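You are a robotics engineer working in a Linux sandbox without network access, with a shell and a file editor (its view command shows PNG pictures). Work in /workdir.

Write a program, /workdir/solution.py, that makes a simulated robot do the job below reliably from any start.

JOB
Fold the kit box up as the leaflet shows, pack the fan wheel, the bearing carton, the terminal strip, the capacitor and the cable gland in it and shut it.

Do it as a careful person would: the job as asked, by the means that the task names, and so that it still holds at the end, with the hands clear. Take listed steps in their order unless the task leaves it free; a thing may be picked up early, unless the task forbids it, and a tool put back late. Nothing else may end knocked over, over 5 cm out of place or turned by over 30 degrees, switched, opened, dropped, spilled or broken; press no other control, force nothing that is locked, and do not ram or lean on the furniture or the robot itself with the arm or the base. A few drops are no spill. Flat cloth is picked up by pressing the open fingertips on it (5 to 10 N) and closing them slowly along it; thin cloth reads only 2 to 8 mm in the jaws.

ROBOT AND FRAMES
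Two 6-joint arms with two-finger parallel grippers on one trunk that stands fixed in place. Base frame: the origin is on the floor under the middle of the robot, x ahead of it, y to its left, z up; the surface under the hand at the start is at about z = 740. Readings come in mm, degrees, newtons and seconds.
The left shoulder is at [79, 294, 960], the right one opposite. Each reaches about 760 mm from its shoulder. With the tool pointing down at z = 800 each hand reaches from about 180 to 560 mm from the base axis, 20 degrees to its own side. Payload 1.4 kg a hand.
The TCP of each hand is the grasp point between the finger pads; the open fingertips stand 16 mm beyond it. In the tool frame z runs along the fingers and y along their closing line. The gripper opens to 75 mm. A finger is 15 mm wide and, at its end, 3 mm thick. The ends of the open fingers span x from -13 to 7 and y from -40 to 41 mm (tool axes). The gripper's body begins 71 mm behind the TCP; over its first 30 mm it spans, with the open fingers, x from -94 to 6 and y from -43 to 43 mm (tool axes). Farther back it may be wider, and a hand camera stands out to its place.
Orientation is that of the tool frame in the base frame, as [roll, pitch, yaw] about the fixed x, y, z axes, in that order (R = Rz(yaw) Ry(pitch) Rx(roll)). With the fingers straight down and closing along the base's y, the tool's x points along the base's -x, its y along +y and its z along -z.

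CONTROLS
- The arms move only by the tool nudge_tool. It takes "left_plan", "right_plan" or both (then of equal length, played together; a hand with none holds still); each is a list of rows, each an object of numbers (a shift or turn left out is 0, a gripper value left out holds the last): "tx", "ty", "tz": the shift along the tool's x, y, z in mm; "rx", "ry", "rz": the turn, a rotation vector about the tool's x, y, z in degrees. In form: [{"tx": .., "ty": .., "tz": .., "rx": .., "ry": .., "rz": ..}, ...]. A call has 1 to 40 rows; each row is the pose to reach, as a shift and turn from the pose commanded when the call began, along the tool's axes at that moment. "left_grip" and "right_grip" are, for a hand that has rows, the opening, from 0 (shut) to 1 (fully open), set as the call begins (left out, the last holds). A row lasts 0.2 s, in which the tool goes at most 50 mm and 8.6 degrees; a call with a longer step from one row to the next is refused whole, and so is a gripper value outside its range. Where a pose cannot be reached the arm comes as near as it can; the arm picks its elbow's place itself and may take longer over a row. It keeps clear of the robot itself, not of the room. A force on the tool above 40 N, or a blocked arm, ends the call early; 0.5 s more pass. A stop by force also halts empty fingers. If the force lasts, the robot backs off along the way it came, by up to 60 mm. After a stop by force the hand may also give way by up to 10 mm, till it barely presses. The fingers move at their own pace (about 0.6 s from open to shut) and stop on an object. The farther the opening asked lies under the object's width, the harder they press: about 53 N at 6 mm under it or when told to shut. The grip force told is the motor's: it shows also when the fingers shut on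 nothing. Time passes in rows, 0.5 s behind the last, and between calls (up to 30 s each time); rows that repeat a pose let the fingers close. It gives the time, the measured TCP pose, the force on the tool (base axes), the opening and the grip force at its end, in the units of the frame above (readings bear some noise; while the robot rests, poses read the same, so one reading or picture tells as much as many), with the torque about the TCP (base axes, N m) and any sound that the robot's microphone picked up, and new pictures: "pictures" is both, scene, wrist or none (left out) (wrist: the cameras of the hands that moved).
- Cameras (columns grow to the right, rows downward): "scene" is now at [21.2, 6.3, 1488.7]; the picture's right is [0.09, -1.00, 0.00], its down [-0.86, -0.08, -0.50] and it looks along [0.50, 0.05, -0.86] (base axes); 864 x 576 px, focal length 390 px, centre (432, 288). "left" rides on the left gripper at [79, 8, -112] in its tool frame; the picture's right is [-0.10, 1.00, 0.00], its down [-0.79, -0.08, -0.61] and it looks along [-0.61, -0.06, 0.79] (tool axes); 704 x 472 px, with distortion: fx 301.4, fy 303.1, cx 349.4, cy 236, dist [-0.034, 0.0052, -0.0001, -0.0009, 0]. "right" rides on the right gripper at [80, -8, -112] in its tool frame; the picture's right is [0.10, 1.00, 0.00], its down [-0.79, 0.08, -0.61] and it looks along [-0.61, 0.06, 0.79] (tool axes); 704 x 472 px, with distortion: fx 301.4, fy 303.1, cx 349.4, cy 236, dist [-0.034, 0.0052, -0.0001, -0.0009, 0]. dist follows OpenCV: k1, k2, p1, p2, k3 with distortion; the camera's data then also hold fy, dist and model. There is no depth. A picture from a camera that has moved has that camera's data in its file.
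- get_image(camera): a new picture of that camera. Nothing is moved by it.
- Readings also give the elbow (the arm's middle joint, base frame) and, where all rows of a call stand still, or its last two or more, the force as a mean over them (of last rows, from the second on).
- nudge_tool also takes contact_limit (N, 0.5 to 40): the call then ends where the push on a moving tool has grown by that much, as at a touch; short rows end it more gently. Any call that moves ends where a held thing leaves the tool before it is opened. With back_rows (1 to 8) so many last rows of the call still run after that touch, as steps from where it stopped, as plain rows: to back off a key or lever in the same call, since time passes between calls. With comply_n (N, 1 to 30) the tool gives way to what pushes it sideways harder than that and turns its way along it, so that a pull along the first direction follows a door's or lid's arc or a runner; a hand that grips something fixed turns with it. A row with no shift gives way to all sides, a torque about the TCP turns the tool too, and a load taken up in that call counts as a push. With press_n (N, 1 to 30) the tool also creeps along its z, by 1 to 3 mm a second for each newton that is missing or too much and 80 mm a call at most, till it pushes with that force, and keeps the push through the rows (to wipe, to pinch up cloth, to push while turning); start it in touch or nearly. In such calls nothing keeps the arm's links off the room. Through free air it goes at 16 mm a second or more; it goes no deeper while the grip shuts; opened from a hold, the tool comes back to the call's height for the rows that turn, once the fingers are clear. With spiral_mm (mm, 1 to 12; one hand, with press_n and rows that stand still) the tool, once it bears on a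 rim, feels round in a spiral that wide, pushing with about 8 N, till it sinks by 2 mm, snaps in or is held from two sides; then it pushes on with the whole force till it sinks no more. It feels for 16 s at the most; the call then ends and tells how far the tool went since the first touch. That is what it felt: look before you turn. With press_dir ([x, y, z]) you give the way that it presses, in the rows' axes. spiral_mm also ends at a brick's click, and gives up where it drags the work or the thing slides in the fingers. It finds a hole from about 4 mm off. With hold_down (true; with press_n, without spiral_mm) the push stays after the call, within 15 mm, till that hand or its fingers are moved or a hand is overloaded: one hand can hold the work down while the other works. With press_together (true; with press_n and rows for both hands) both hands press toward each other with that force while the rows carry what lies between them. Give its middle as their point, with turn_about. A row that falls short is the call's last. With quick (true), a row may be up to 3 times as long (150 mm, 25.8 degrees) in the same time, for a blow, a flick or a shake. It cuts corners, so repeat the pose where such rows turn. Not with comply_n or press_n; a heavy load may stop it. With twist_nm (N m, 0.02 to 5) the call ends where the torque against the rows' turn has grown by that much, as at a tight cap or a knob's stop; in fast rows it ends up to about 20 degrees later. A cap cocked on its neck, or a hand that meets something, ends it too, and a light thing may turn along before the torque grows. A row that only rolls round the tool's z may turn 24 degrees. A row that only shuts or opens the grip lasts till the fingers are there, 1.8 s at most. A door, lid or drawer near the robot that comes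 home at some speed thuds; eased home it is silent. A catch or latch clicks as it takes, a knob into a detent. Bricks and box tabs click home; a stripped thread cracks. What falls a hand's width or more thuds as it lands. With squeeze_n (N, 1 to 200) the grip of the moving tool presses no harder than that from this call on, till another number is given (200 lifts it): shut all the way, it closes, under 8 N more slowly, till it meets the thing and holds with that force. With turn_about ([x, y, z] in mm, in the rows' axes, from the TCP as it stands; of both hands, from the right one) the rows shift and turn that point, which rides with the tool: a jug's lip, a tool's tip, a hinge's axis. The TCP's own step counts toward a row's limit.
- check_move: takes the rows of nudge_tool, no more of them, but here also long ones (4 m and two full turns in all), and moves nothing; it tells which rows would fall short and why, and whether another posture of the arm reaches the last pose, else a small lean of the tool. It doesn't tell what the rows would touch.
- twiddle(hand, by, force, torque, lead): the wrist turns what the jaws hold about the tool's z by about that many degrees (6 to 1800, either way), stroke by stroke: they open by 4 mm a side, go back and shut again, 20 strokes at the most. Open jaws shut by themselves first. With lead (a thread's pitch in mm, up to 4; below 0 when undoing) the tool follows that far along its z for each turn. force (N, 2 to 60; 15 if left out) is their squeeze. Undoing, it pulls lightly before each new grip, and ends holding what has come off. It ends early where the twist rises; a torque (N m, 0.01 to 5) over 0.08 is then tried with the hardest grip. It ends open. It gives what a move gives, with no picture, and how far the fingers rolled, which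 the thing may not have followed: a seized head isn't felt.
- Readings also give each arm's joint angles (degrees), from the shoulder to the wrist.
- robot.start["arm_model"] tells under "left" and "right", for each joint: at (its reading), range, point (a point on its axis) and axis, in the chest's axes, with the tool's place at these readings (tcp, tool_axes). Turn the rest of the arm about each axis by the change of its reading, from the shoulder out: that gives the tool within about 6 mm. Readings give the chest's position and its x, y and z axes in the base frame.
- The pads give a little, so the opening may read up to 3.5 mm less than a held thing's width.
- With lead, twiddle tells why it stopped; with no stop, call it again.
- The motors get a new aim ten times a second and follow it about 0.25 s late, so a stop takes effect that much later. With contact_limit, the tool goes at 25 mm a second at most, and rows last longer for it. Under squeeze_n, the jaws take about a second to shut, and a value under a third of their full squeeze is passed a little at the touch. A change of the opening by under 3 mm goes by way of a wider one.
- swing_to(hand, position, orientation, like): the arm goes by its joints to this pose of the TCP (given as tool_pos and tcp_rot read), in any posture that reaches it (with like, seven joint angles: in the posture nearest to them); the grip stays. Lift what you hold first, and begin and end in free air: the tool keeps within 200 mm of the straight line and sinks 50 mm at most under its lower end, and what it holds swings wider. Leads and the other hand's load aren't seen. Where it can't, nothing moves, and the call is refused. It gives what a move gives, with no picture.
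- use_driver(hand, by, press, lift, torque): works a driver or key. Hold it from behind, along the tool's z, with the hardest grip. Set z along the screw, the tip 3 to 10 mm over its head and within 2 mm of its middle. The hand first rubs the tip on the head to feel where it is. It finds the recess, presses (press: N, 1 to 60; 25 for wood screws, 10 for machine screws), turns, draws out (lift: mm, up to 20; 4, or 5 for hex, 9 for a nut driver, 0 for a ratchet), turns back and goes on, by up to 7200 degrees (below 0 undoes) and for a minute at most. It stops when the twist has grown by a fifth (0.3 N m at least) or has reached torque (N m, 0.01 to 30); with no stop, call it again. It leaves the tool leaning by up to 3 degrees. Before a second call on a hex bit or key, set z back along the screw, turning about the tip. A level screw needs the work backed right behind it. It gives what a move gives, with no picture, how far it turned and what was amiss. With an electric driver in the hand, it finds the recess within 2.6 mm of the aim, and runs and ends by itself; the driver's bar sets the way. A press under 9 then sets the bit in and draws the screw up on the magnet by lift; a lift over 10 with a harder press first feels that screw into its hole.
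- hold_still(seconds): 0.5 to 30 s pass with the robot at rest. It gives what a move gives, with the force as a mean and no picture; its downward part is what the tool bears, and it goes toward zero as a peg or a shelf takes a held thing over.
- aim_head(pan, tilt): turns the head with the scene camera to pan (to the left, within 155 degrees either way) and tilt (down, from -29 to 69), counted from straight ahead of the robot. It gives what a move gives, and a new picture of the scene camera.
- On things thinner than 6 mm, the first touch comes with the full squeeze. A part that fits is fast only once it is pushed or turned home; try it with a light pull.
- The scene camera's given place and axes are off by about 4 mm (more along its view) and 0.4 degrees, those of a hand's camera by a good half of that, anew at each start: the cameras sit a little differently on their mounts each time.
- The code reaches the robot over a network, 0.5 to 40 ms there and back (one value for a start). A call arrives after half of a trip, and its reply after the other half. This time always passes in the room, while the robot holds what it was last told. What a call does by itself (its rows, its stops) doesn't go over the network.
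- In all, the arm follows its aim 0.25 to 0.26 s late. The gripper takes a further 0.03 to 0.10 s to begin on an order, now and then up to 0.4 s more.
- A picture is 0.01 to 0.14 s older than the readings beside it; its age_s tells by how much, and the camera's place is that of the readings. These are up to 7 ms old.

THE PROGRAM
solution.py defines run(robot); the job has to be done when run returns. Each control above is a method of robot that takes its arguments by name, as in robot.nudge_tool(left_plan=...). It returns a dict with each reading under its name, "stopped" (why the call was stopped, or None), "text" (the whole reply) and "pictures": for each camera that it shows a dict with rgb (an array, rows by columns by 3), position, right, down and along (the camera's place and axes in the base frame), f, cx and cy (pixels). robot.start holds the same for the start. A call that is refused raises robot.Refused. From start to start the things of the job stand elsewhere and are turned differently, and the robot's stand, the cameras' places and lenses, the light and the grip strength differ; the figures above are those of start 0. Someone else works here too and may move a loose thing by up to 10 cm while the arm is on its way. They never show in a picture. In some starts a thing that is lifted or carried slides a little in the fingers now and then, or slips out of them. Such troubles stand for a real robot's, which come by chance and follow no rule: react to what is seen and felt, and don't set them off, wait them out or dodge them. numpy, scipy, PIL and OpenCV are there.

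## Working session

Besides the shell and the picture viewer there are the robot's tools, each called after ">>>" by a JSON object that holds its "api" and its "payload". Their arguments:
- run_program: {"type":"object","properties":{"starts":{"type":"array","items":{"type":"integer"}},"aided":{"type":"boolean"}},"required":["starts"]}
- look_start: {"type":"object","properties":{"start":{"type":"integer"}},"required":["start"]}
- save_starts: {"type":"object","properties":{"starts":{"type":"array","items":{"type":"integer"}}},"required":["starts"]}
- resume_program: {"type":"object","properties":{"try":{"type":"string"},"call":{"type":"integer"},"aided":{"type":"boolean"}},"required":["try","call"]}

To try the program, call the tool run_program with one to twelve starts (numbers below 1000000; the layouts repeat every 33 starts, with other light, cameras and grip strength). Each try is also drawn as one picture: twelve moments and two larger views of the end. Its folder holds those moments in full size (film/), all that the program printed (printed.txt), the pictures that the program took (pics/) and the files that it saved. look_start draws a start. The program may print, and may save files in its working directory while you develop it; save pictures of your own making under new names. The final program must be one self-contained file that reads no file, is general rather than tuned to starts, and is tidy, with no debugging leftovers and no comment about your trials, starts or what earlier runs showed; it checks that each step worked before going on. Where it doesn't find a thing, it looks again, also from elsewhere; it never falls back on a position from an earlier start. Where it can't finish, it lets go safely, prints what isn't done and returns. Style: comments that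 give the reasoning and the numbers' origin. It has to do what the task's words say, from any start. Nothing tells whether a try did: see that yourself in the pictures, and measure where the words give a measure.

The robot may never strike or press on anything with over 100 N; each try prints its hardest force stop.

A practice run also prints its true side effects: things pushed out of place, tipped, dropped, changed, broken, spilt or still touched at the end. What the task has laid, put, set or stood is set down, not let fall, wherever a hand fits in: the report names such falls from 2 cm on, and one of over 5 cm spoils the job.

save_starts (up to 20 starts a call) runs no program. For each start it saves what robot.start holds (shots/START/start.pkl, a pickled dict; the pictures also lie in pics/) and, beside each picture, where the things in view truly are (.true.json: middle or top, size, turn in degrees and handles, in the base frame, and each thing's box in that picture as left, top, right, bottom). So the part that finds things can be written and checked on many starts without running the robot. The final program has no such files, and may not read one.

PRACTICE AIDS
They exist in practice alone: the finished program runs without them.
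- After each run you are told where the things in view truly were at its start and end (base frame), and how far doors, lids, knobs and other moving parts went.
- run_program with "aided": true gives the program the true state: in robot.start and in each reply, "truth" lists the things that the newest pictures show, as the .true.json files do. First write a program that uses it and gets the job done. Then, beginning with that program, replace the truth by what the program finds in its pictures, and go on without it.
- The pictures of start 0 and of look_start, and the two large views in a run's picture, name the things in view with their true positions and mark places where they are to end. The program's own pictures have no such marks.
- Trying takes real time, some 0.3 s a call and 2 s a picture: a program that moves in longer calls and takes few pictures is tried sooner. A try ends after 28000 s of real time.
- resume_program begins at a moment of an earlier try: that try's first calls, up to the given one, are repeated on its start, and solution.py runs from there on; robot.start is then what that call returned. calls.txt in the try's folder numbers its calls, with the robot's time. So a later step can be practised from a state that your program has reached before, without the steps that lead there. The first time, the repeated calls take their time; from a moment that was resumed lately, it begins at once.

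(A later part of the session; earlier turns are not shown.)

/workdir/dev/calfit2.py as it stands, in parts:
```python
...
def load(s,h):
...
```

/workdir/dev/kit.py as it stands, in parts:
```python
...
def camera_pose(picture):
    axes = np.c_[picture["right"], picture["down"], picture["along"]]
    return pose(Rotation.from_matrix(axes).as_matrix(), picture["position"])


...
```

>>> {"api": "run_program", "payload": {"starts": [132,133,134,135,136,137,138,139,140,141,154,155]}}

```text
start 132: the program ran to its end; ended at 808 s after 479 calls; force stops 0; side effects: none; picture: runs/113_start132/film.png
truly, at the start (base frame, mm): kit box middle [486.0, -15.0, 741.0], turned 85.0 degrees; fan wheel middle [401.0, -261.0, 749.0], turned -123.0 degrees; kit box inside top [484.0, -15.0, 743.0], turned 85.0 degrees; bearing carton middle [472.0, 406.0, 748.0], turned 70.0 degrees; terminal strip middle [313.0, 348.0, 751.0], turned -77.0 degrees; capacitor middle [537.0, 262.0, 749.0], turned 109.0 degrees; cable gland middle [499.0, -220.0, 751.0], turned 36.0 degrees; kit box left lid wing middle [301.0, -123.0, 741.0], turned to 0.0 degrees (shut 90.0, open 0.0); kit box lid middle [313.0, 0.0, 741.0], turned to -0.0 degrees (shut 90.0, open 0.0); kit box left back ear middle [387.0, -141.0, 741.0], turned to 0.0 degrees (shut 90.0, open 0.0); kit box back wall middle [397.0, -7.0, 741.0], turned to -0.0 degrees (shut 90.0, open 0.0); kit box lid flap middle [234.0, 6.0, 741.0], turned to -0.0 degrees (shut 90.0, open 0.0); kit box left side middle [475.0, -148.0, 741.0], turned to 0.0 degrees (shut 90.0, open 0.0); kit box right lid wing middle [321.0, 123.0, 741.0], turned to 0.0 degrees (shut 90.0, open 0.0); kit box right back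 ear middle [409.0, 126.0, 741.0], turned to 0.0 degrees (shut 90.0, open 0.0); kit box left front ear middle [567.0, -156.0, 741.0], turned to -0.0 degrees (shut 90.0, open 0.0)
truly, at the end (base frame, mm): kit box middle [378.0, -7.0, 741.0], turned 180.0 degrees; fan wheel middle [315.0, 0.0, 752.0], turned -133.0 degrees; kit box inside top [378.0, -9.0, 743.0], turned 180.0 degrees; capacitor middle [433.0, -35.0, 752.0], turned 1.0 degrees; cable gland middle [368.0, -44.0, 754.0], turned 22.0 degrees
truly, parts that move: kit box left lid wing turns from 90 (shut) to 0 (open) degrees: 0 at the start, 0 to 146.2 on the way, 87.6 at the end; kit box lid turns from 90 (shut) to 0 (open) degrees: -0 at the start, -0.2 to 95.4 on the way, 95.4 at the end; kit box left back ear turns from 90 (shut) to 0 (open) degrees: 0 at the start, -23.6 to 156.2 on the way, 90.8 at the end; kit box back wall turns from 90 (shut) to 0 (open) degrees: -0 at the start, -0.6 to 90.6 on the way, 87.7 at the end; kit box lid flap turns from 90 (shut) to 0 (open) degrees: -0 at the start, -16.8 to 113.3 on the way, 84.3 at the end; kit box left side turns from 90 (shut) to 0 (open) degrees: 0 at the start, 0 to 144.6 on the way, 89.6 at the end; kit box right lid wing turns from 90 (shut) to 0 (open) degrees: 0 at the start, 0 to 146.2 on the way, 87.6 at the end; kit box right back ear turns from 90 (shut) to 0 (open) degrees: 0 at the start, -29.2 to 152.8 on the way, 89.4 at the end
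The box is folded, packed and shut.

start 133: the program ran to its end; ended at 789 s after 473 calls; force stops 0; side effects: none; picture: runs/113_start133/film.png
truly, at the start (base frame, mm): kit box middle [454.0, -58.0, 741.0], turned -62.0 degrees; fan wheel middle [640.0, -358.0, 749.0], turned 173.0 degrees; kit box inside top [456.0, -57.0, 743.0], turned -62.0 degrees; bearing carton middle [328.0, 128.0, 748.0], turned -137.0 degrees; terminal strip middle [386.0, 213.0, 751.0], turned 110.0 degrees; capacitor middle [548.0, 252.0, 749.0], turned 87.0 degrees; cable gland middle [318.0, -344.0, 751.0], turned 95.0 degrees; kit box left front ear middle [310.0, 16.0, 741.0], turned to -0.0 degrees (shut 90.0, open 0.0); kit box left side middle [391.0, 60.0, 741.0], turned to 0.0 degrees (shut 90.0, open 0.0); kit box inner wall middle [331.0, -125.0, 741.0], turned to -0.0 degrees (shut 90.0, open 0.0); kit box left back ear middle [469.0, 102.0, 741.0], turned to 0.0 degrees (shut 90.0, open 0.0); kit box wall top middle [353.0, -113.0, 741.0], turned to -0.0 degrees (shut 90.0, open 0.0); kit box front wall middle [376.0, -100.0, 741.0], turned to -0.0 degrees (shut 90.0, open 0.0); kit box right front ear middle [437.0, -220.0, 741.0], turned to -0.0 degrees (shut 90.0, open 0.0); kit box left lid wing middle [551.0, 134.0, 741.0], turned to 0.0 degrees (shut 90.0, open 0.0); kit box back wall middle [533.0, -16.0, 741.0], turned to -0.0 degrees (shut 90.0, open 0.0)
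truly, at the end (base frame, mm): kit box middle [365.0, 2.0, 741.0], turned 179.0 degrees; fan wheel middle [303.0, 11.0, 752.0], turned 167.0 degrees; kit box inside top [365.0, 0.0, 743.0], turned 179.0 degrees; bearing carton middle [362.0, 16.0, 751.0], turned 89.0 degrees
truly, parts that move: kit box left front ear turns from 90 (shut) to 0 (open) degrees: -0 at the start, -30.2 to 145.5 on the way, 89.6 at the end; kit box left side turns from 90 (shut) to 0 (open) degrees: 0 at the start, 0 to 147.2 on the way, 89.8 at the end; kit box inner wall turns from 90 (shut) to 0 (open) degrees: -0 at the start, -0 to 111.1 on the way, 93.7 at the end; kit box left back ear turns from 90 (shut) to 0 (open) degrees: 0 at the start, -30.2 to 151.4 on the way, 89.3 at the end; kit box wall top turns from 90 (shut) to 0 (open) degrees: -0 at the start, -0 to 98.1 on the way, 85.3 at the end; kit box front wall turns from 90 (shut) to 0 (open) degrees: -0 at the start, -0.1 to 91.9 on the way, 89.4 at the end; kit box right front ear turns from 90 (shut) to 0 (open) degrees: -0 at the start, -27.3 to 144.3 on the way, 89.6 at the end; kit box left lid wing turns from 90 (shut) to 0 (open) degrees: 0 at the start, 0 to 145.1 on the way, 87.6 at the end
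The box is folded, packed and shut.

start 134: the program ran to its end; ended at 759 s after 455 calls; force stops 0; side effects: none; picture: runs/113_start134/film.png
truly, at the start (base frame, mm): kit box middle [417.0, -13.0, 741.0], turned -98.0 degrees; fan wheel middle [566.0, -423.0, 749.0], turned -169.0 degrees; kit box inside top [418.0, -13.0, 743.0], turned -98.0 degrees; bearing carton middle [265.0, 294.0, 748.0], turned 178.0 degrees; terminal strip middle [558.0, 206.0, 751.0], turned -131.0 degrees; capacitor middle [339.0, 214.0, 749.0], turned 88.0 degrees; cable gland middle [454.0, -399.0, 751.0], turned 80.0 degrees; kit box right front ear middle [307.0, -133.0, 741.0], turned to -0.0 degrees (shut 90.0, open 0.0); kit box right side middle [398.0, -146.0, 741.0], turned to 0.0 degrees (shut 90.0, open 0.0); kit box left front ear middle [344.0, 132.0, 741.0], turned to -0.0 degrees (shut 90.0, open 0.0); kit box front wall middle [328.0, -1.0, 741.0], turned to -0.0 degrees (shut 90.0, open 0.0); kit box wall top middle [303.0, 3.0, 741.0], turned to -0.0 degrees (shut 90.0, open 0.0); kit box inner wall middle [277.0, 6.0, 741.0], turned to -0.0 degrees (shut 90.0, open 0.0); kit box left side middle [435.0, 120.0, 741.0], turned to 0.0 degrees (shut 90.0, open 0.0); kit box right back ear middle [486.0, -158.0, 741.0], turned to 0.0 degrees (shut 90.0, open 0.0); kit box back wall middle [505.0, -25.0, 741.0], turned to -0.0 degrees (shut 90.0, open 0.0)
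truly, at the end (base frame, mm): kit box middle [369.0, 14.0, 741.0], turned 180.0 degrees; kit box inside top [369.0, 13.0, 743.0], turned 180.0 degrees; capacitor middle [417.0, -17.0, 752.0], turned 0.0 degrees
truly, parts that move: kit box right front ear turns from 90 (shut) to 0 (open) degrees: -0 at the start, -28.4 to 145.3 on the way, 89.6 at the end; kit box right side turns from 90 (shut) to 0 (open) degrees: 0 at the start, 0 to 146.8 on the way, 89.7 at the end; kit box left front ear turns from 90 (shut) to 0 (open) degrees: -0 at the start, -27.9 to 148.2 on the way, 89.6 at the end; kit box front wall turns from 90 (shut) to 0 (open) degrees: -0 at the start, -0.1 to 91.1 on the way, 89.4 at the end; kit box wall top turns from 90 (shut) to 0 (open) degrees: -0 at the start, -0 to 97.9 on the way, 83 at the end; kit box inner wall turns from 90 (shut) to 0 (open) degrees: -0 at the start, -0 to 111.1 on the way, 96 at the end; kit box left side turns from 90 (shut) to 0 (open) degrees: 0 at the start, 0 to 146.1 on the way, 89.8 at the end; kit box right back ear turns from 90 (shut) to 0 (open) degrees: 0 at the start, -28.4 to 151.5 on the way, 89.3 at the end
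packing the terminal strip: the terminal strip is not in the fingers; looking again
The box is folded, packed and shut.

start 135: the program ran to its end; ended at 762 s after 450 calls; force stops 0; side effects: none; picture: runs/113_start135/film.png
truly, at the start (base frame, mm): kit box middle [462.0, 6.0, 741.0], turned -89.0 degrees; fan wheel middle [411.0, -340.0, 749.0], turned -49.0 degrees; kit box inside top [463.0, 6.0, 743.0], turned -89.0 degrees; bearing carton middle [491.0, 304.0, 748.0], turned -169.0 degrees; terminal strip middle [527.0, 231.0, 751.0], turned -17.0 degrees; capacitor middle [379.0, 235.0, 749.0], turned 110.0 degrees; cable gland middle [660.0, -314.0, 751.0], turned -69.0 degrees; kit box right front ear middle [372.0, -129.0, 741.0], turned to -0.0 degrees (shut 90.0, open 0.0); kit box inner wall middle [321.0, 4.0, 741.0], turned to -0.0 degrees (shut 90.0, open 0.0); kit box wall top middle [347.0, 4.0, 741.0], turned to -0.0 degrees (shut 90.0, open 0.0); kit box front wall middle [372.0, 5.0, 741.0], turned to -0.0 degrees (shut 90.0, open 0.0); kit box right side middle [464.0, -128.0, 741.0], turned to 0.0 degrees (shut 90.0, open 0.0); kit box right back ear middle [553.0, -126.0, 741.0], turned to 0.0 degrees (shut 90.0, open 0.0); kit box left front ear middle [368.0, 139.0, 741.0], turned to -0.0 degrees (shut 90.0, open 0.0); kit box back wall middle [551.0, 8.0, 741.0], turned to -0.0 degrees (shut 90.0, open 0.0); kit box left side middle [459.0, 140.0, 741.0], turned to 0.0 degrees (shut 90.0, open 0.0)
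truly, at the end (base frame, mm): kit box middle [371.0, 0.0, 741.0], turned 178.0 degrees; fan wheel middle [309.0, 7.0, 752.0], turned -59.0 degrees; kit box inside top [371.0, -2.0, 743.0], turned 178.0 degrees
truly, parts that move: kit box right front ear turns from 90 (shut) to 0 (open) degrees: -0 at the start, -28.2 to 143.3 on the way, 89.6 at the end; kit box inner wall turns from 90 (shut) to 0 (open) degrees: -0 at the start, -0 to 111.8 on the way, 97.2 at the end; kit box wall top turns from 90 (shut) to 0 (open) degrees: -0 at the start, -0 to 97.7 on the way, 81.8 at the end; kit box front wall turns from 90 (shut) to 0 (open) degrees: -0 at the start, -0.1 to 91.9 on the way, 89.4 at the end; kit box right side turns from 90 (shut) to 0 (open) degrees: 0 at the start, 0 to 146.7 on the way, 89.5 at the end; kit box right back ear turns from 90 (shut) to 0 (open) degrees: 0 at the start, -28.2 to 155.9 on the way, 89.3 at the end; kit box left front ear turns from 90 (shut) to 0 (open) degrees: -0 at the start, -25.2 to 146.4 on the way, 89.6 at the end; kit box back wall turns from 90 (shut) to 0 (open) degrees: -0 at the start, -0.6 to 90.6 on the way, 87.6 at the end
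The box is folded, packed and shut.

start 136: the program ran to its end; ended at 818 s after 488 calls; force stops 0; side effects: none; picture: runs/113_start136/film.png
truly, at the start (base frame, mm): kit box middle [446.0, -68.0, 741.0], turned -85.0 degrees; fan wheel middle [432.0, -374.0, 749.0], turned -121.0 degrees; kit box inside top [448.0, -68.0, 743.0], turned -85.0 degrees; bearing carton middle [535.0, 179.0, 748.0], turned 162.0 degrees; terminal strip middle [300.0, 138.0, 751.0], turned 113.0 degrees; capacitor middle [498.0, 310.0, 749.0], turned 171.0 degrees; cable gland middle [604.0, -252.0, 751.0], turned -4.0 degrees; kit box right front ear middle [365.0, -209.0, 741.0], turned to -0.0 degrees (shut 90.0, open 0.0); kit box right side middle [457.0, -202.0, 741.0], turned to 0.0 degrees (shut 90.0, open 0.0); kit box front wall middle [357.0, -75.0, 741.0], turned to -0.0 degrees (shut 90.0, open 0.0); kit box wall top middle [331.0, -77.0, 741.0], turned to -0.0 degrees (shut 90.0, open 0.0); kit box inner wall middle [306.0, -79.0, 741.0], turned to -0.0 degrees (shut 90.0, open 0.0); kit box left front ear middle [344.0, 58.0, 741.0], turned to -0.0 degrees (shut 90.0, open 0.0); kit box left side middle [435.0, 66.0, 741.0], turned to 0.0 degrees (shut 90.0, open 0.0); kit box right back ear middle [545.0, -194.0, 741.0], turned to 0.0 degrees (shut 90.0, open 0.0); kit box back wall middle [535.0, -61.0, 741.0], turned to -0.0 degrees (shut 90.0, open 0.0)
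truly, at the end (base frame, mm): kit box middle [365.0, 1.0, 741.0], turned 178.0 degrees; fan wheel middle [302.0, 11.0, 752.0], turned -124.0 degrees; kit box inside top [365.0, 0.0, 743.0], turned 178.0 degrees; terminal strip middle [418.0, 20.0, 754.0], turned -3.0 degrees; cable gland middle [355.0, -37.0, 754.0], turned 4.0 degrees
truly, parts that move: kit box right front ear turns from 90 (shut) to 0 (open) degrees: -0 at the start, -24.2 to 140.6 on the way, 89.6 at the end; kit box right side turns from 90 (shut) to 0 (open) degrees: 0 at the start, 0 to 144.8 on the way, 89.7 at the end; kit box front wall turns from 90 (shut) to 0 (open) degrees: -0 at the start, -0.1 to 92.6 on the way, 89.4 at the end; kit box wall top turns from 90 (shut) to 0 (open) degrees: -0 at the start, -0 to 97.7 on the way, 83.3 at the end; kit box inner wall turns from 90 (shut) to 0 (open) degrees: -0 at the start, -0 to 111.4 on the way, 95.8 at the end; kit box left front ear turns from 90 (shut) to 0 (open) degrees: -0 at the start, -30.1 to 146 on the way, 89.6 at the end; kit box left side turns from 90 (shut) to 0 (open) degrees: 0 at the start, -0.1 to 147.1 on the way, 89 at the end; kit box right back ear turns from 90 (shut) to 0 (open) degrees: 0 at the start, -24.2 to 152.8 on the way, 89.3 at the end
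The box is folded, packed and shut.

start 137: the program ran to its end; ended at 792 s after 475 calls; force stops 0; side effects: none; picture: runs/113_start137/film.png
truly, at the start (base frame, mm): kit box middle [424.0, 21.0, 741.0], turned -115.0 degrees; fan wheel middle [511.0, -241.0, 749.0], turned 62.0 degrees; kit box inside top [426.0, 20.0, 743.0], turned -115.0 degrees; bearing carton middle [326.0, 275.0, 748.0], turned 101.0 degrees; terminal strip middle [557.0, 233.0, 751.0], turned 14.0 degrees; capacitor middle [518.0, 321.0, 749.0], turned -107.0 degrees; cable gland middle [332.0, -219.0, 751.0], turned -165.0 degrees; kit box right side middle [367.0, -101.0, 741.0], turned to 0.0 degrees (shut 90.0, open 0.0); kit box right front ear middle [284.0, -62.0, 741.0], turned to -0.0 degrees (shut 90.0, open 0.0); kit box right back ear middle [447.0, -138.0, 741.0], turned to 0.0 degrees (shut 90.0, open 0.0); kit box front wall middle [343.0, 59.0, 741.0], turned to -0.0 degrees (shut 90.0, open 0.0); kit box wall top middle [320.0, 70.0, 741.0], turned to -0.0 degrees (shut 90.0, open 0.0); kit box inner wall middle [297.0, 80.0, 741.0], turned to -0.0 degrees (shut 90.0, open 0.0); kit box back wall middle [505.0, -17.0, 741.0], turned to -0.0 degrees (shut 90.0, open 0.0); kit box right lid wing middle [531.0, -166.0, 741.0], turned to 0.0 degrees (shut 90.0, open 0.0); kit box lid middle [581.0, -53.0, 741.0], turned to -0.0 degrees (shut 90.0, open 0.0)
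truly, at the end (base frame, mm): kit box middle [386.0, 8.0, 741.0], turned 179.0 degrees; fan wheel middle [321.0, 16.0, 752.0], turned 26.0 degrees; kit box inside top [386.0, 6.0, 743.0], turned 179.0 degrees; terminal strip middle [444.0, 29.0, 754.0], turned 179.0 degrees; cable gland middle [374.0, -31.0, 754.0], turned 157.0 degrees
truly, parts that move: kit box right side turns from 90 (shut) to 0 (open) degrees: 0 at the start, 0 to 144.2 on the way, 89.6 at the end; kit box right front ear turns from 90 (shut) to 0 (open) degrees: -0 at the start, -22.8 to 145.8 on the way, 89.6 at the end; kit box right back ear turns from 90 (shut) to 0 (open) degrees: 0 at the start, -22.8 to 155.6 on the way, 89.3 at the end; kit box front wall turns from 90 (shut) to 0 (open) degrees: -0 at the start, -0.1 to 92.2 on the way, 89.5 at the end; kit box wall top turns from 90 (shut) to 0 (open) degrees: -0 at the start, -0 to 97.9 on the way, 82.6 at the end; kit box inner wall turns from 90 (shut) to 0 (open) degrees: -0 at the start, -0 to 111.5 on the way, 97.5 at the end; kit box back wall turns from 90 (shut) to 0 (open) degrees: -0 at the start, -0.7 to 90.6 on the way, 87.6 at the end; kit box right lid wing turns from 90 (shut) to 0 (open) degrees: 0 at the start, -0.2 to 145.2 on the way, 87.6 at the end
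packing the bearing carton: stopped in row 20 (left hand): the held thing left the tool; the commanded pose is now the measured one; looking again
The box is folded, packed and shut.

start 138: the program ran to its end; ended at 891 s after 524 calls; force stops 0; side effects: none; picture: runs/113_start138/film.png
truly, at the start (base frame, mm): kit box middle [496.0, -68.0, 741.0], turned 116.0 degrees; fan wheel middle [499.0, -330.0, 749.0], turned -124.0 degrees; kit box inside top [495.0, -69.0, 743.0], turned 116.0 degrees; bearing carton middle [478.0, 380.0, 748.0], turned 84.0 degrees; terminal strip middle [358.0, 125.0, 751.0], turned 127.0 degrees; capacitor middle [340.0, 281.0, 749.0], turned 14.0 degrees; cable gland middle [345.0, -333.0, 751.0], turned 55.0 degrees; kit box lid flap middle [269.0, -178.0, 741.0], turned to 0.0 degrees (shut 90.0, open 0.0); kit box lid middle [340.0, -144.0, 741.0], turned to -0.0 degrees (shut 90.0, open 0.0); kit box right lid wing middle [284.0, -33.0, 741.0], turned to 0.0 degrees (shut 90.0, open 0.0); kit box back wall middle [416.0, -107.0, 741.0], turned to -0.0 degrees (shut 90.0, open 0.0); kit box left lid wing middle [392.0, -256.0, 741.0], turned to 0.0 degrees (shut 90.0, open 0.0); kit box right back ear middle [358.0, 14.0, 741.0], turned to 0.0 degrees (shut 90.0, open 0.0); kit box left back ear middle [475.0, -227.0, 741.0], turned to 0.0 degrees (shut 90.0, open 0.0); kit box right side middle [438.0, 53.0, 741.0], turned to 0.0 degrees (shut 90.0, open 0.0); kit box left side middle [555.0, -189.0, 741.0], turned to 0.0 degrees (shut 90.0, open 0.0)
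truly, at the end (base frame, mm): kit box middle [365.0, -3.0, 741.0], turned 179.0 degrees; fan wheel middle [304.0, 5.0, 752.0], turned -137.0 degrees; kit box inside top [365.0, -5.0, 743.0], turned 179.0 degrees; terminal strip middle [419.0, 17.0, 754.0], turned -1.0 degrees
truly, parts that move: kit box lid flap turns from 90 (shut) to 0 (open) degrees: 0 at the start, -17.1 to 106.1 on the way, 84.4 at the end; kit box lid turns from 90 (shut) to 0 (open) degrees: -0 at the start, -0.2 to 95.3 on the way, 95.3 at the end; kit box right lid wing turns from 90 (shut) to 0 (open) degrees: 0 at the start, 0 to 145.3 on the way, 87.6 at the end; kit box back wall turns from 90 (shut) to 0 (open) degrees: -0 at the start, -0.6 to 90.6 on the way, 87.8 at the end; kit box left lid wing turns from 90 (shut) to 0 (open) degrees: 0 at the start, 0 to 144.9 on the way, 87.5 at the end; kit box right back ear turns from 90 (shut) to 0 (open) degrees: 0 at the start, -25.2 to 153.9 on the way, 89.3 at the end; kit box left back ear turns from 90 (shut) to 0 (open) degrees: 0 at the start, -27.9 to 150.7 on the way, 89.3 at the end; kit box right side turns from 90 (shut) to 0 (open) degrees: 0 at the start, 0 to 145.1 on the way, 89.7 at the end
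moving the box: left hand out of reach, approached as far as the arm can; looking again
The box is folded, packed and shut.

start 139: the program ran to its end; ended at 817 s after 496 calls; force stops 0; side effects: none; picture: runs/113_start139/film.png
truly, at the start (base frame, mm): kit box middle [449.0, -110.0, 741.0], turned -124.0 degrees; fan wheel middle [506.0, -415.0, 749.0], turned 134.0 degrees; kit box inside top [451.0, -111.0, 743.0], turned -124.0 degrees; bearing carton middle [517.0, 160.0, 748.0], turned 131.0 degrees; terminal strip middle [448.0, 161.0, 751.0], turned -68.0 degrees; capacitor middle [310.0, 118.0, 749.0], turned -125.0 degrees; cable gland middle [361.0, -310.0, 751.0], turned -87.0 degrees; kit box right side middle [374.0, -222.0, 741.0], turned to 0.0 degrees (shut 90.0, open 0.0); kit box right front ear middle [298.0, -170.0, 741.0], turned to -0.0 degrees (shut 90.0, open 0.0); kit box right back ear middle [448.0, -271.0, 741.0], turned to 0.0 degrees (shut 90.0, open 0.0); kit box front wall middle [375.0, -60.0, 741.0], turned to -0.0 degrees (shut 90.0, open 0.0); kit box wall top middle [354.0, -46.0, 741.0], turned to -0.0 degrees (shut 90.0, open 0.0); kit box inner wall middle [333.0, -32.0, 741.0], turned to -0.0 degrees (shut 90.0, open 0.0); kit box left front ear middle [448.0, 52.0, 741.0], turned to -0.0 degrees (shut 90.0, open 0.0); kit box back wall middle [523.0, -160.0, 741.0], turned to -0.0 degrees (shut 90.0, open 0.0); kit box right lid wing middle [526.0, -311.0, 741.0], turned to 0.0 degrees (shut 90.0, open 0.0)
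truly, at the end (base frame, mm): kit box middle [364.0, -11.0, 741.0], turned -179.0 degrees; kit box inside top [364.0, -13.0, 743.0], turned -179.0 degrees; capacitor middle [413.0, -38.0, 752.0], turned 1.0 degrees
truly, parts that move: kit box right side turns from 90 (shut) to 0 (open) degrees: 0 at the start, 0 to 147 on the way, 89.5 at the end; kit box right front ear turns from 90 (shut) to 0 (open) degrees: -0 at the start, -29.3 to 144.5 on the way, 89.6 at the end; kit box right back ear turns from 90 (shut) to 0 (open) degrees: 0 at the start, -29.3 to 153.4 on the way, 89.6 at the end; kit box front wall turns from 90 (shut) to 0 (open) degrees: -0 at the start, -0.1 to 91.3 on the way, 89.4 at the end; kit box wall top turns from 90 (shut) to 0 (open) degrees: -0 at the start, -0 to 97.9 on the way, 83.7 at the end; kit box inner wall turns from 90 (shut) to 0 (open) degrees: -0 at the start, -0 to 111.2 on the way, 95.4 at the end; kit box left front ear turns from 90 (shut) to 0 (open) degrees: -0 at the start, -27.9 to 143.9 on the way, 89.6 at the end; kit box back wall turns from 90 (shut) to 0 (open) degrees: -0 at the start, -0.6 to 90.6 on the way, 89.7 at the end
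setting the capacitor aside: the capacitor is not in the fingers; looking again
packing the bearing carton: stopped in row 9 (left hand): the held thing left the tool; the commanded pose is now the measured one; looking again
The box is folded, packed and shut.

start 140: the program ran to its end; ended at 784 s after 474 calls; force stops 0; side effects: none; picture: runs/113_start140/film.png
truly, at the start (base frame, mm): kit box middle [370.0, -112.0, 741.0], turned -71.0 degrees; fan wheel middle [465.0, -326.0, 749.0], turned -102.0 degrees; kit box inside top [372.0, -112.0, 743.0], turned -71.0 degrees; bearing carton middle [442.0, 190.0, 748.0], turned -155.0 degrees; terminal strip middle [250.0, 243.0, 751.0], turned -145.0 degrees; capacitor middle [335.0, 188.0, 749.0], turned 94.0 degrees; cable gland middle [385.0, -307.0, 751.0], turned 81.0 degrees; kit box front wall middle [286.0, -141.0, 741.0], turned to -0.0 degrees (shut 90.0, open 0.0); kit box right side middle [414.0, -239.0, 741.0], turned to 0.0 degrees (shut 90.0, open 0.0); kit box wall top middle [261.0, -150.0, 741.0], turned to -0.0 degrees (shut 90.0, open 0.0); kit box right front ear middle [327.0, -269.0, 741.0], turned to -0.0 degrees (shut 90.0, open 0.0); kit box left side middle [326.0, 15.0, 741.0], turned to 0.0 degrees (shut 90.0, open 0.0); kit box inner wall middle [237.0, -158.0, 741.0], turned to -0.0 degrees (shut 90.0, open 0.0); kit box left back ear middle [410.0, 43.0, 741.0], turned to 0.0 degrees (shut 90.0, open 0.0); kit box back wall middle [454.0, -83.0, 741.0], turned to -0.0 degrees (shut 90.0, open 0.0); kit box right back ear middle [498.0, -210.0, 741.0], turned to 0.0 degrees (shut 90.0, open 0.0)
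truly, at the end (base frame, mm): kit box middle [374.0, -12.0, 741.0], turned -180.0 degrees; fan wheel middle [312.0, -7.0, 752.0], turned -107.0 degrees; kit box inside top [374.0, -14.0, 743.0], turned -180.0 degrees; terminal strip middle [425.0, 7.0, 754.0], turned 0.0 degrees; capacitor middle [426.0, -41.0, 752.0], turned 1.0 degrees
truly, parts that move: kit box front wall turns from 90 (shut) to 0 (open) degrees: -0 at the start, -0.1 to 91.7 on the way, 89.5 at the end; kit box right side turns from 90 (shut) to 0 (open) degrees: 0 at the start, 0 to 146.5 on the way, 89.6 at the end; kit box wall top turns from 90 (shut) to 0 (open) degrees: -0 at the start, -0 to 97.5 on the way, 79.6 at the end; kit box right front ear turns from 90 (shut) to 0 (open) degrees: -0 at the start, -27.9 to 144.3 on the way, 89.6 at the end; kit box left side turns from 90 (shut) to 0 (open) degrees: 0 at the start, 0 to 145.4 on the way, 89.7 at the end; kit box inner wall turns from 90 (shut) to 0 (open) degrees: -0 at the start, -0 to 110.3 on the way, 99.4 at the end; kit box left back ear turns from 90 (shut) to 0 (open) degrees: 0 at the start, -25.9 to 152.4 on the way, 90.9 at the end; kit box back wall turns from 90 (shut) to 0 (open) degrees: -0 at the start, -0.6 to 90.6 on the way, 88.5 at the end
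The box is folded, packed and shut.

start 141: the program ran to its end; ended at 823 s after 483 calls; force stops 0; side effects: none; picture: runs/113_start141/film.png
truly, at the start (base frame, mm): kit box middle [514.0, -116.0, 741.0], turned 104.0 degrees; kit box inside top [512.0, -116.0, 743.0], turned 104.0 degrees; bearing carton middle [369.0, 125.0, 748.0], turned -166.0 degrees; terminal strip middle [565.0, 196.0, 751.0], turned 24.0 degrees; capacitor middle [464.0, 153.0, 749.0], turned 79.0 degrees; cable gland middle [299.0, -374.0, 751.0], turned -38.0 degrees; kit box lid flap middle [268.0, -176.0, 741.0], turned to 0.0 degrees (shut 90.0, open 0.0); kit box lid middle [345.0, -157.0, 741.0], turned to -0.0 degrees (shut 90.0, open 0.0); kit box left lid wing middle [372.0, -278.0, 741.0], turned to 0.0 degrees (shut 90.0, open 0.0); kit box right lid wing middle [313.0, -37.0, 741.0], turned to 0.0 degrees (shut 90.0, open 0.0); kit box back wall middle [427.0, -137.0, 741.0], turned to -0.0 degrees (shut 90.0, open 0.0); kit box left back ear middle [459.0, -267.0, 741.0], turned to 0.0 degrees (shut 90.0, open 0.0); kit box right back ear middle [396.0, -7.0, 741.0], turned to 0.0 degrees (shut 90.0, open 0.0); kit box left side middle [545.0, -246.0, 741.0], turned to 0.0 degrees (shut 90.0, open 0.0); kit box right side middle [482.0, 15.0, 741.0], turned to 0.0 degrees (shut 90.0, open 0.0); kit box front wall middle [600.0, -95.0, 741.0], turned to -0.0 degrees (shut 90.0, open 0.0)
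truly, at the end (base frame, mm): kit box middle [375.0, 3.0, 741.0], turned 180.0 degrees; fan wheel middle [315.0, 8.0, 752.0], turned -37.0 degrees; kit box inside top [375.0, 1.0, 743.0], turned 180.0 degrees; terminal strip middle [432.0, 24.0, 754.0], turned 180.0 degrees; capacitor middle [426.0, -27.0, 752.0], turned -1.0 degrees
truly, parts that move: kit box lid flap turns from 90 (shut) to 0 (open) degrees: 0 at the start, -16.7 to 111.7 on the way, 87.1 at the end; kit box lid turns from 90 (shut) to 0 (open) degrees: -0 at the start, -0.2 to 95.1 on the way, 95.1 at the end; kit box left lid wing turns from 90 (shut) to 0 (open) degrees: 0 at the start, 0 to 145.4 on the way, 87.6 at the end; kit box right lid wing turns from 90 (shut) to 0 (open) degrees: 0 at the start, 0 to 145.3 on the way, 87.6 at the end; kit box back wall turns from 90 (shut) to 0 (open) degrees: -0 at the start, -0.6 to 90.6 on the way, 88 at the end; kit box left back ear turns from 90 (shut) to 0 (open) degrees: 0 at the start, -27.9 to 154.6 on the way, 89.4 at the end; kit box right back ear turns from 90 (shut) to 0 (open) degrees: 0 at the start, -27.9 to 153.9 on the way, 89.3 at the end; kit box left side turns from 90 (shut) to 0 (open) degrees: 0 at the start, 0 to 146.6 on the way, 89 at the end
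packing the terminal strip: stopped in row 8 (left hand): the held thing left the tool; the commanded pose is now the measured one; looking again
The box is folded, packed and shut.

start 154: the program ran to its end; ended at 862 s after 508 calls; force stops 0; side effects: none; picture: runs/113_start154/film.png
truly, at the start (base frame, mm): kit box middle [357.0, -150.0, 741.0], turned -100.0 degrees; fan wheel middle [432.0, -461.0, 749.0], turned -139.0 degrees; kit box inside top [359.0, -150.0, 743.0], turned -100.0 degrees; bearing carton middle [468.0, 291.0, 748.0], turned -92.0 degrees; terminal strip middle [496.0, 214.0, 751.0], turned -76.0 degrees; capacitor middle [239.0, 185.0, 749.0], turned -16.0 degrees; cable gland middle [335.0, -437.0, 751.0], turned -87.0 degrees; kit box right side middle [333.0, -282.0, 741.0], turned to 0.0 degrees (shut 90.0, open 0.0); kit box right front ear middle [243.0, -266.0, 741.0], turned to -0.0 degrees (shut 90.0, open 0.0); kit box front wall middle [269.0, -134.0, 741.0], turned to -0.0 degrees (shut 90.0, open 0.0); kit box right back ear middle [421.0, -298.0, 741.0], turned to 0.0 degrees (shut 90.0, open 0.0); kit box wall top middle [244.0, -130.0, 741.0], turned to -0.0 degrees (shut 90.0, open 0.0); kit box inner wall middle [219.0, -125.0, 741.0], turned to -0.0 degrees (shut 90.0, open 0.0); kit box back wall middle [445.0, -166.0, 741.0], turned to -0.0 degrees (shut 90.0, open 0.0); kit box right lid wing middle [508.0, -303.0, 741.0], turned to 0.0 degrees (shut 90.0, open 0.0); kit box lid middle [528.0, -181.0, 741.0], turned to -0.0 degrees (shut 90.0, open 0.0)
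truly, at the end (base frame, mm): kit box middle [367.0, 4.0, 741.0], turned 179.0 degrees; kit box inside top [367.0, 2.0, 743.0], turned 179.0 degrees; bearing carton middle [363.0, 20.0, 751.0], turned 89.0 degrees
truly, parts that move: kit box right side turns from 90 (shut) to 0 (open) degrees: 0 at the start, 0 to 145 on the way, 89.7 at the end; kit box right front ear turns from 90 (shut) to 0 (open) degrees: -0 at the start, -24.9 to 144.7 on the way, 89.6 at the end; kit box front wall turns from 90 (shut) to 0 (open) degrees: -0 at the start, -0 to 92.6 on the way, 89.4 at the end; kit box right back ear turns from 90 (shut) to 0 (open) degrees: 0 at the start, -24.8 to 154.9 on the way, 89.3 at the end; kit box wall top turns from 90 (shut) to 0 (open) degrees: -0 at the start, -0.2 to 97.9 on the way, 80.8 at the end; kit box inner wall turns from 90 (shut) to 0 (open) degrees: -0 at the start, -0 to 112.2 on the way, 98.3 at the end; kit box back wall turns from 90 (shut) to 0 (open) degrees: -0 at the start, -0.6 to 90.6 on the way, 87.6 at the end; kit box right lid wing turns from 90 (shut) to 0 (open) degrees: 0 at the start, 0 to 145.4 on the way, 87.6 at the end
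packing the cable gland: stopped in row 10 (right hand): the held thing left the tool; the commanded pose is now the measured one; looking again
The box is folded, packed and shut.

start 155: the program ran to its end; ended at 845 s after 512 calls; force stops 0; side effects: none; picture: runs/113_start155/film.png
truly, at the start (base frame, mm): kit box middle [440.0, -118.0, 741.0], turned -111.0 degrees; fan wheel middle [702.0, -385.0, 749.0], turned -123.0 degrees; kit box inside top [441.0, -118.0, 743.0], turned -111.0 degrees; bearing carton middle [393.0, 163.0, 748.0], turned 145.0 degrees; terminal strip middle [484.0, 90.0, 751.0], turned 81.0 degrees; capacitor middle [533.0, 191.0, 749.0], turned 174.0 degrees; cable gland middle [404.0, -322.0, 751.0], turned 166.0 degrees; kit box right side middle [391.0, -243.0, 741.0], turned to 0.0 degrees (shut 90.0, open 0.0); kit box right back ear middle [474.0, -275.0, 741.0], turned to 0.0 degrees (shut 90.0, open 0.0); kit box right front ear middle [305.0, -209.0, 741.0], turned to -0.0 degrees (shut 90.0, open 0.0); kit box right lid wing middle [559.0, -297.0, 741.0], turned to 0.0 degrees (shut 90.0, open 0.0); kit box back wall middle [523.0, -150.0, 741.0], turned to -0.0 degrees (shut 90.0, open 0.0); kit box front wall middle [356.0, -85.0, 741.0], turned to -0.0 degrees (shut 90.0, open 0.0); kit box wall top middle [332.0, -76.0, 741.0], turned to -0.0 degrees (shut 90.0, open 0.0); kit box inner wall middle [309.0, -67.0, 741.0], turned to -0.0 degrees (shut 90.0, open 0.0); kit box lid middle [601.0, -181.0, 741.0], turned to -0.0 degrees (shut 90.0, open 0.0)
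truly, at the end (base frame, mm): kit box middle [372.0, 8.0, 741.0], turned 178.0 degrees; fan wheel middle [311.0, 16.0, 752.0], turned -103.0 degrees; kit box inside top [372.0, 7.0, 743.0], turned 178.0 degrees; bearing carton middle [367.0, 25.0, 751.0], turned -2.0 degrees; terminal strip middle [428.0, 29.0, 754.0], turned -3.0 degrees; capacitor middle [419.0, -23.0, 752.0], turned -2.0 degrees
truly, parts that move: kit box right side turns from 90 (shut) to 0 (open) degrees: 0 at the start, 0 to 146.7 on the way, 89.7 at the end; kit box right back ear turns from 90 (shut) to 0 (open) degrees: 0 at the start, -28.1 to 157.6 on the way, 89.3 at the end; kit box right front ear turns from 90 (shut) to 0 (open) degrees: -0 at the start, -28.2 to 144.2 on the way, 89.6 at the end; kit box right lid wing turns from 90 (shut) to 0 (open) degrees: 0 at the start, 0 to 145.6 on the way, 87.6 at the end; kit box back wall turns from 90 (shut) to 0 (open) degrees: -0 at the start, -0.8 to 90.6 on the way, 87.6 at the end; kit box front wall turns from 90 (shut) to 0 (open) degrees: -0 at the start, -0.1 to 91.4 on the way, 89.4 at the end; kit box wall top turns from 90 (shut) to 0 (open) degrees: -0 at the start, -0 to 97.4 on the way, 83.1 at the end; kit box inner wall turns from 90 (shut) to 0 (open) degrees: -0 at the start, -0 to 110.9 on the way, 96.7 at the end
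packing the fan wheel: the fan wheel is not in the fingers; looking again
The box is folded, packed and shut.
```

View /workdir/runs/113_start139/film.png

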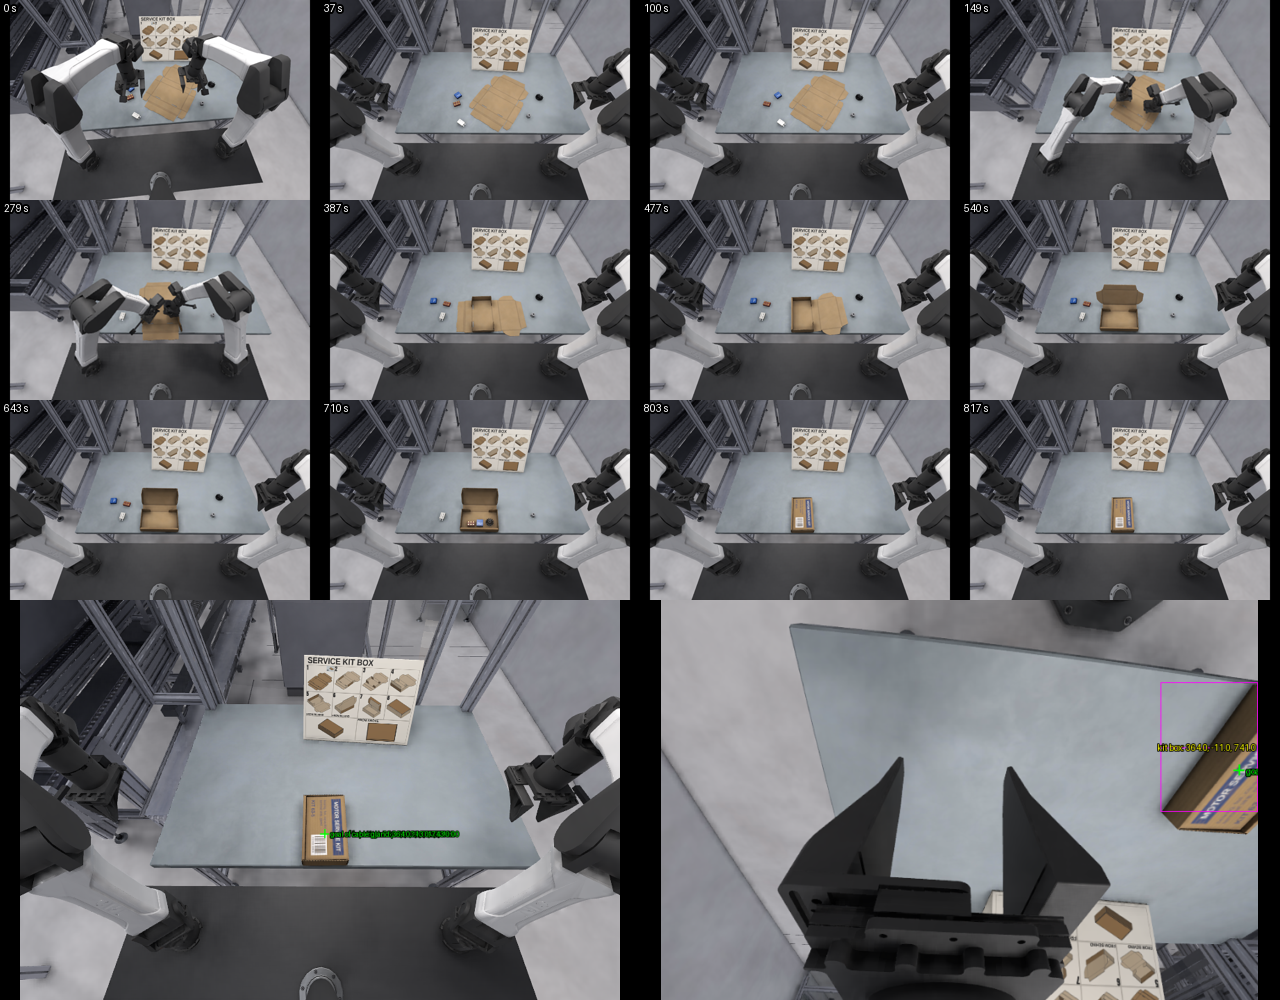

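```bash
cd /workdir; ls runs/113_start139 runs/113_start139/film; ls runs/113_start139/pics | tail -12; python -c "
from PIL import Image; print(Image.open('runs/113_start139/film.png').size)"; cat dev/w.py
```

```text
runs/113_start139:
calls.txt
film
film.png
pics
printed.txt
solution.py

runs/113_start139/film:
00_0s.png
01_37s.png
02_100s.png
03_149s.png
04_279s.png
05_387s.png
06_477s.png
07_540s.png
08_643s.png
09_710s.png
10_803s.png
11_817s.png
475_scene.json
475_scene.png
487_scene.json
487_scene.png
496_scene.json
496_scene.png
503_scene.json
503_scene.png
527_scene.json
527_scene.png
535_scene.json
535_scene.png
(1280, 1000)
"""w.py run:NNN ... montage of a self-contained run's scene pictures"""
import sys,cv2,os,numpy as np
W=int(os.environ.get('W',470)); C=int(os.environ.get('C',3)); x0,y0,w=map(int,os.environ.get('CROP','290,200,300').split(','))
ims=[]
for a in sys.argv[1:]:
    r,n=a.split(':'); im=cv2.imread(f'/workdir/runs/{r}/pics/{int(n):03d}_scene.png')[y0:y0+w*4//5,x0:x0+w]
    im=cv2.resize(im,(W,W*4//5),interpolation=cv2.INTER_CUBIC); im=(255*(im/255)**.8).astype('uint8'); cv2.putText(im,a,(4,18),0,.6,(0,0,255),2); ims.append(im)
while len(ims)%C: ims.append(ims[0]*0)
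cv2.imwrite('/workdir/pics/a.png',np.vstack([np.hstack(ims[i:i+C]) for i in range(0,len(ims),C)]))
```

```bash
cd /workdir; cat > dev/ends.py <<'E'
"""ends.py RUNNO: packed and final picture of each try"""
import sys,glob,cv2,json,numpy as np
ims=[]
for d in sorted(glob.glob(f'/workdir/runs/{sys.argv[1]}_start*')):
    fs=sorted(glob.glob(d+'/pics/*_scene.png'))
    for f in (fs[-3],fs[-1]):
        j=json.load(open(f[:-3]+'json')); j=j.get('camera',j); p=np.array([370,-15,770.])-j['position']; z=p@j['along']; c=int(j['cx']+j['f']*(p@j['right'])/z); r=int(j['cy']+j['f']*(p@j['down'])/z); h=int(j['f']*.19)
        im=cv2.resize(cv2.imread(f)[r-h:r+h,c-h:c+h],(240,240),interpolation=cv2.INTER_CUBIC); im=(255*(im/255)**.75).astype('uint8'); cv2.putText(im,d.split('start')[1],(4,18),0,.6,(0,0,255),2); ims.append(im)
while len(ims)%6: ims.append(ims[0]*0)
cv2.imwrite('/workdir/pics/ends%s.png'%sys.argv[1],np.vstack([np.hstack(ims[i:i+6]) for i in range(0,len(ims),6)]))
E
python dev/ends.py 113 || head -c 500 runs/113_start139/pics/535_scene.json
```

```text
(no output)
```

View /workdir/pics/ends113.png

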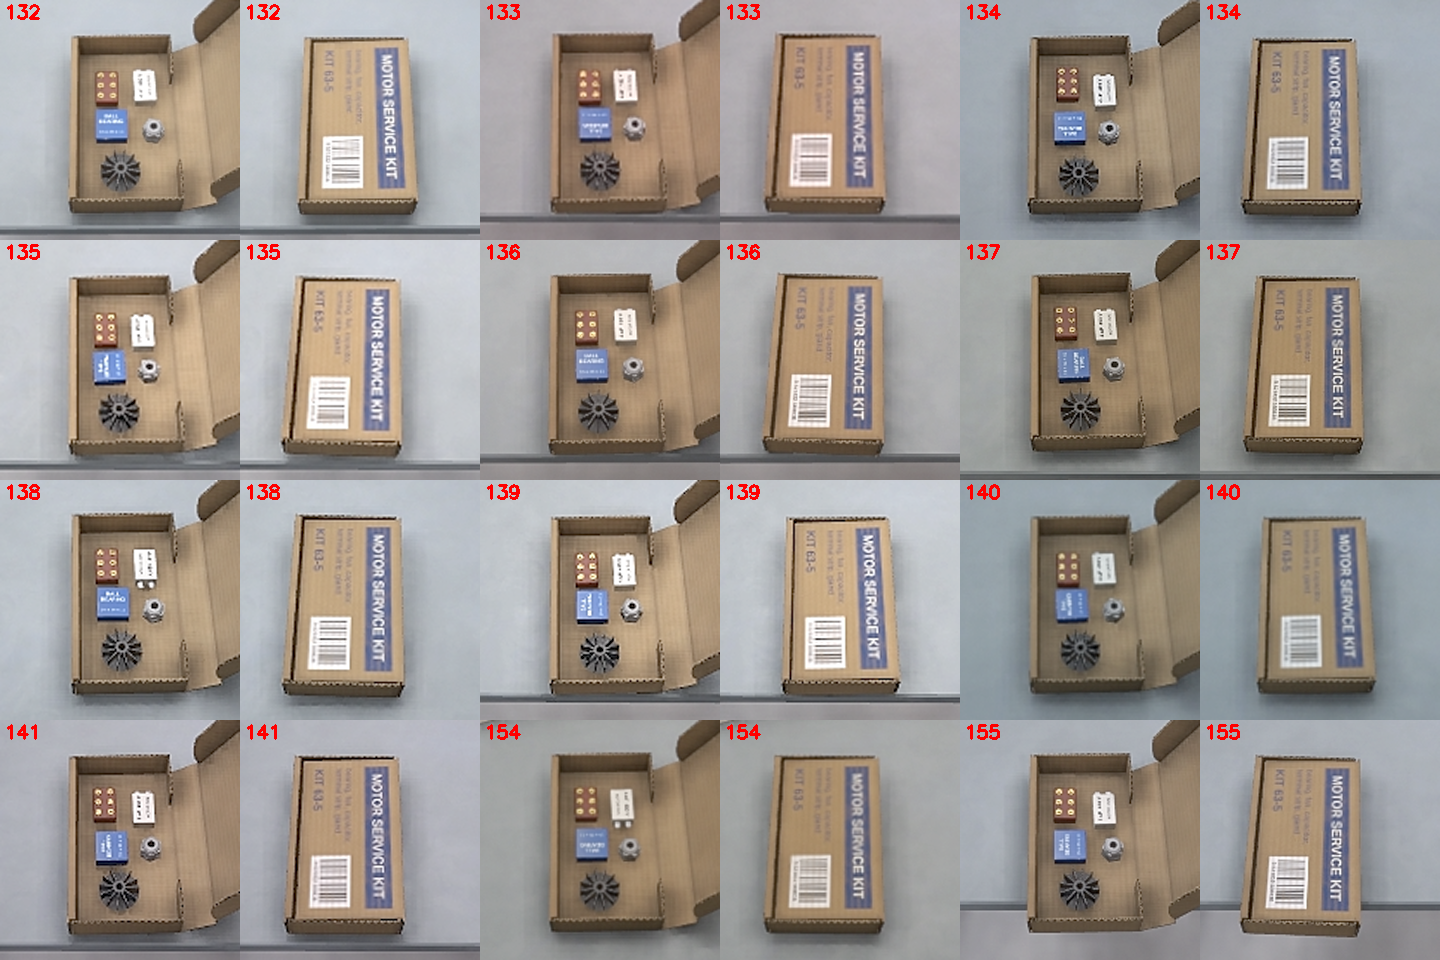

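```bash
cd /workdir; sed -n 1,58p src/g_folds.py; sed -n '/^def press_lid/,$p' src/h_lid.py; sed -n 1,24p src/a_geom.py; python - <<'E'
import sys,glob,pickle; sys.path.insert(0,'/workdir/dev')
from kit import *
N={}
for d in sorted(glob.glob('runs/09*')+glob.glob('runs/1*')):
    js=sorted(glob.glob(d+'/job*.pkl'),key=lambda p:int(p.split('job')[-1][:-4]))
    if len(js)>5:
        t=pickle.load(open(js[3],'rb'))[1].table
        if hasattr(t,'near'): N.setdefault(int(d.split('start')[1])%33,set()).add(int(t.near))
print(sorted(N.items()))
E
```

```text
# ---------------------------------------------------------------------------------- folding
# All aims are in the box frame.  A crease springs back to about half the angle that it was bent
# to (0.6 of it from 140 degrees on), so each is bent far beyond where it is to stay, and held
# there for some seconds.  The forces include 2 N for the friction in the joints.

class Across:
    """Aims in the upright plane across a crease, with the fingers closing in that plane.

    `out` is the distance outward from the crease.  With a `lean` above 0 the fingers point
    outward, and so the hand lies inward.
    """

    def __init__(self, hand, point, outward):
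        self.hand, self.point, self.outward = hand, np.r_[point[:2], 0.0], np.array(outward, float)
        along = np.cross(self.outward, UP)
        self.camera_side = along * np.sign(along @ hand.towards_shoulder(self.point))

    def closing(self, lean):
        return self.outward * cos(lean) + UP * sin(lean)

    def aim(self, out, z, lean=0, push=(0, 0), jaw=0, bearer=1):
        """Puts the outer finger there (the inner one for a jaw below 0), pushing outward and up.

        `bearer` tells where the push acts: 1 at this finger, -1 at the other, 0 between them.
        """
        half = self.closing(lean) * jaw / 2
        force = push[0] * self.outward + push[1] * UP
        return pointing(self.point + out * self.outward + z * UP - half,
                        self.outward * sin(lean) - UP * cos(lean), self.camera_side,
                        force, np.cross(bearer * half, force))

    def under(self, angle, radius, lean, force):
        """Pushes square on the underside of a panel that stands at an angle."""
        return self.aim(radius * cos(angle) + CARD * sin(angle),
                        CARD / 2 + radius * sin(angle) - CARD * cos(angle), lean,
                        (-force * sin(angle), force * cos(angle)))

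    @property
    def lean(self):
        fingers = self.hand.now[:3, 2]
        return bearing(-fingers[2], fingers @ self.outward)

    def finger(self, which):
        """How far out and how high the outer (1) or the inner fingertip (-1) is."""
        tip = self.hand.now[:3, 3] + which * self.closing(self.lean) * self.hand.jaw / 2
        return (tip - self.point) @ self.outward, tip[2]


def hold_down(hand, place, force, jaw, lean=28, twist=0):
    """Presses the fingertips on flat card, leaning to the hand's own side to leave the other room.

    With a `twist` the hand's body is turned that far away from the robot.
    """
    aim = pointing([*place, CARD], -hand.outward * sin(lean) - UP * cos(lean), hand.outward)
    aim = Aim(aim.frame @ pose(rotation(-twist * hand.side * UP)))
    hand.reach(aim.raised(9), 90, grip=jaw)
    hand.go(aim.pushing(-2 * UP), aim.pushing(force), speed=25)

def press_lid(hand):
    """Presses on the lid near its edge, and tells whether it was felt to be right down."""
    plane = Across(hand, (-38, 0), -U)
    hand.reach(plane.aim(0, 72), 100, grip=0)
    hand.go(plane.aim(0, 52, 0, (0, -2)), plane.aim(0, 45, 0, (0, -12)))
    hand.rig.wait(5)
    height = hand.now[2, 3]
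    hand.rise()
    return height < 47                          # a shut lid is felt at 42, one on the rim at 50


def print_shows(box, view):
    """Whether the blue band on the lid's outside lies where it does on a shut box."""
    band = np.mgrid[30:51:4, -70:71:4, 49:50].reshape(3, -1).T
    warm = view.sample(view.warm, view.project(apply(box.frame, band)))
    return np.median(warm) < 0.13               # the band has -0.05, an open box 0.3 or more


"""Fold the kit box as the leaflet shows, pack the five parts and shut the lid.

The box is modelled as stiff panels joined by creases.  That model is fitted to a picture after
every action, which checks the action and tells where the next one must take place.  The arms are
soft and have no force sensor, so a push is made by commanding the joints ahead of the hand by as
much as their stiffness demands.  `Job.steps` lists the work in its order.

Units are mm, degrees and newtons.  The box frame has its origin on the table under the middle of
the box's floor; u points to the lid, v to the left of that, z up.
"""
import re
from contextlib import suppress
from itertools import product

import cv2
import numpy as np
from scipy.ndimage import binary_fill_holes, map_coordinates
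from scipy.optimize import least_squares
from scipy.spatial.transform import Rotation
from scipy.stats.qmc import Halton

TABLE_Z = 740.0
HANDS = ("left", "right")
SIDE = {"left": 1, "right": -1}
[(1, {256}), (2, {212, 214}), (5, {254}), (7, {254}), (11, {262}), (12, {262}), (14, {262}), (19, {204}), (20, {212}), (21, {198}), (22, {196}), (23, {306, 302}), (24, {256}), (25, {202}), (26, {256}), (27, {206}), (28, {260}), (29, {304, 310}), (30, {202})]
```

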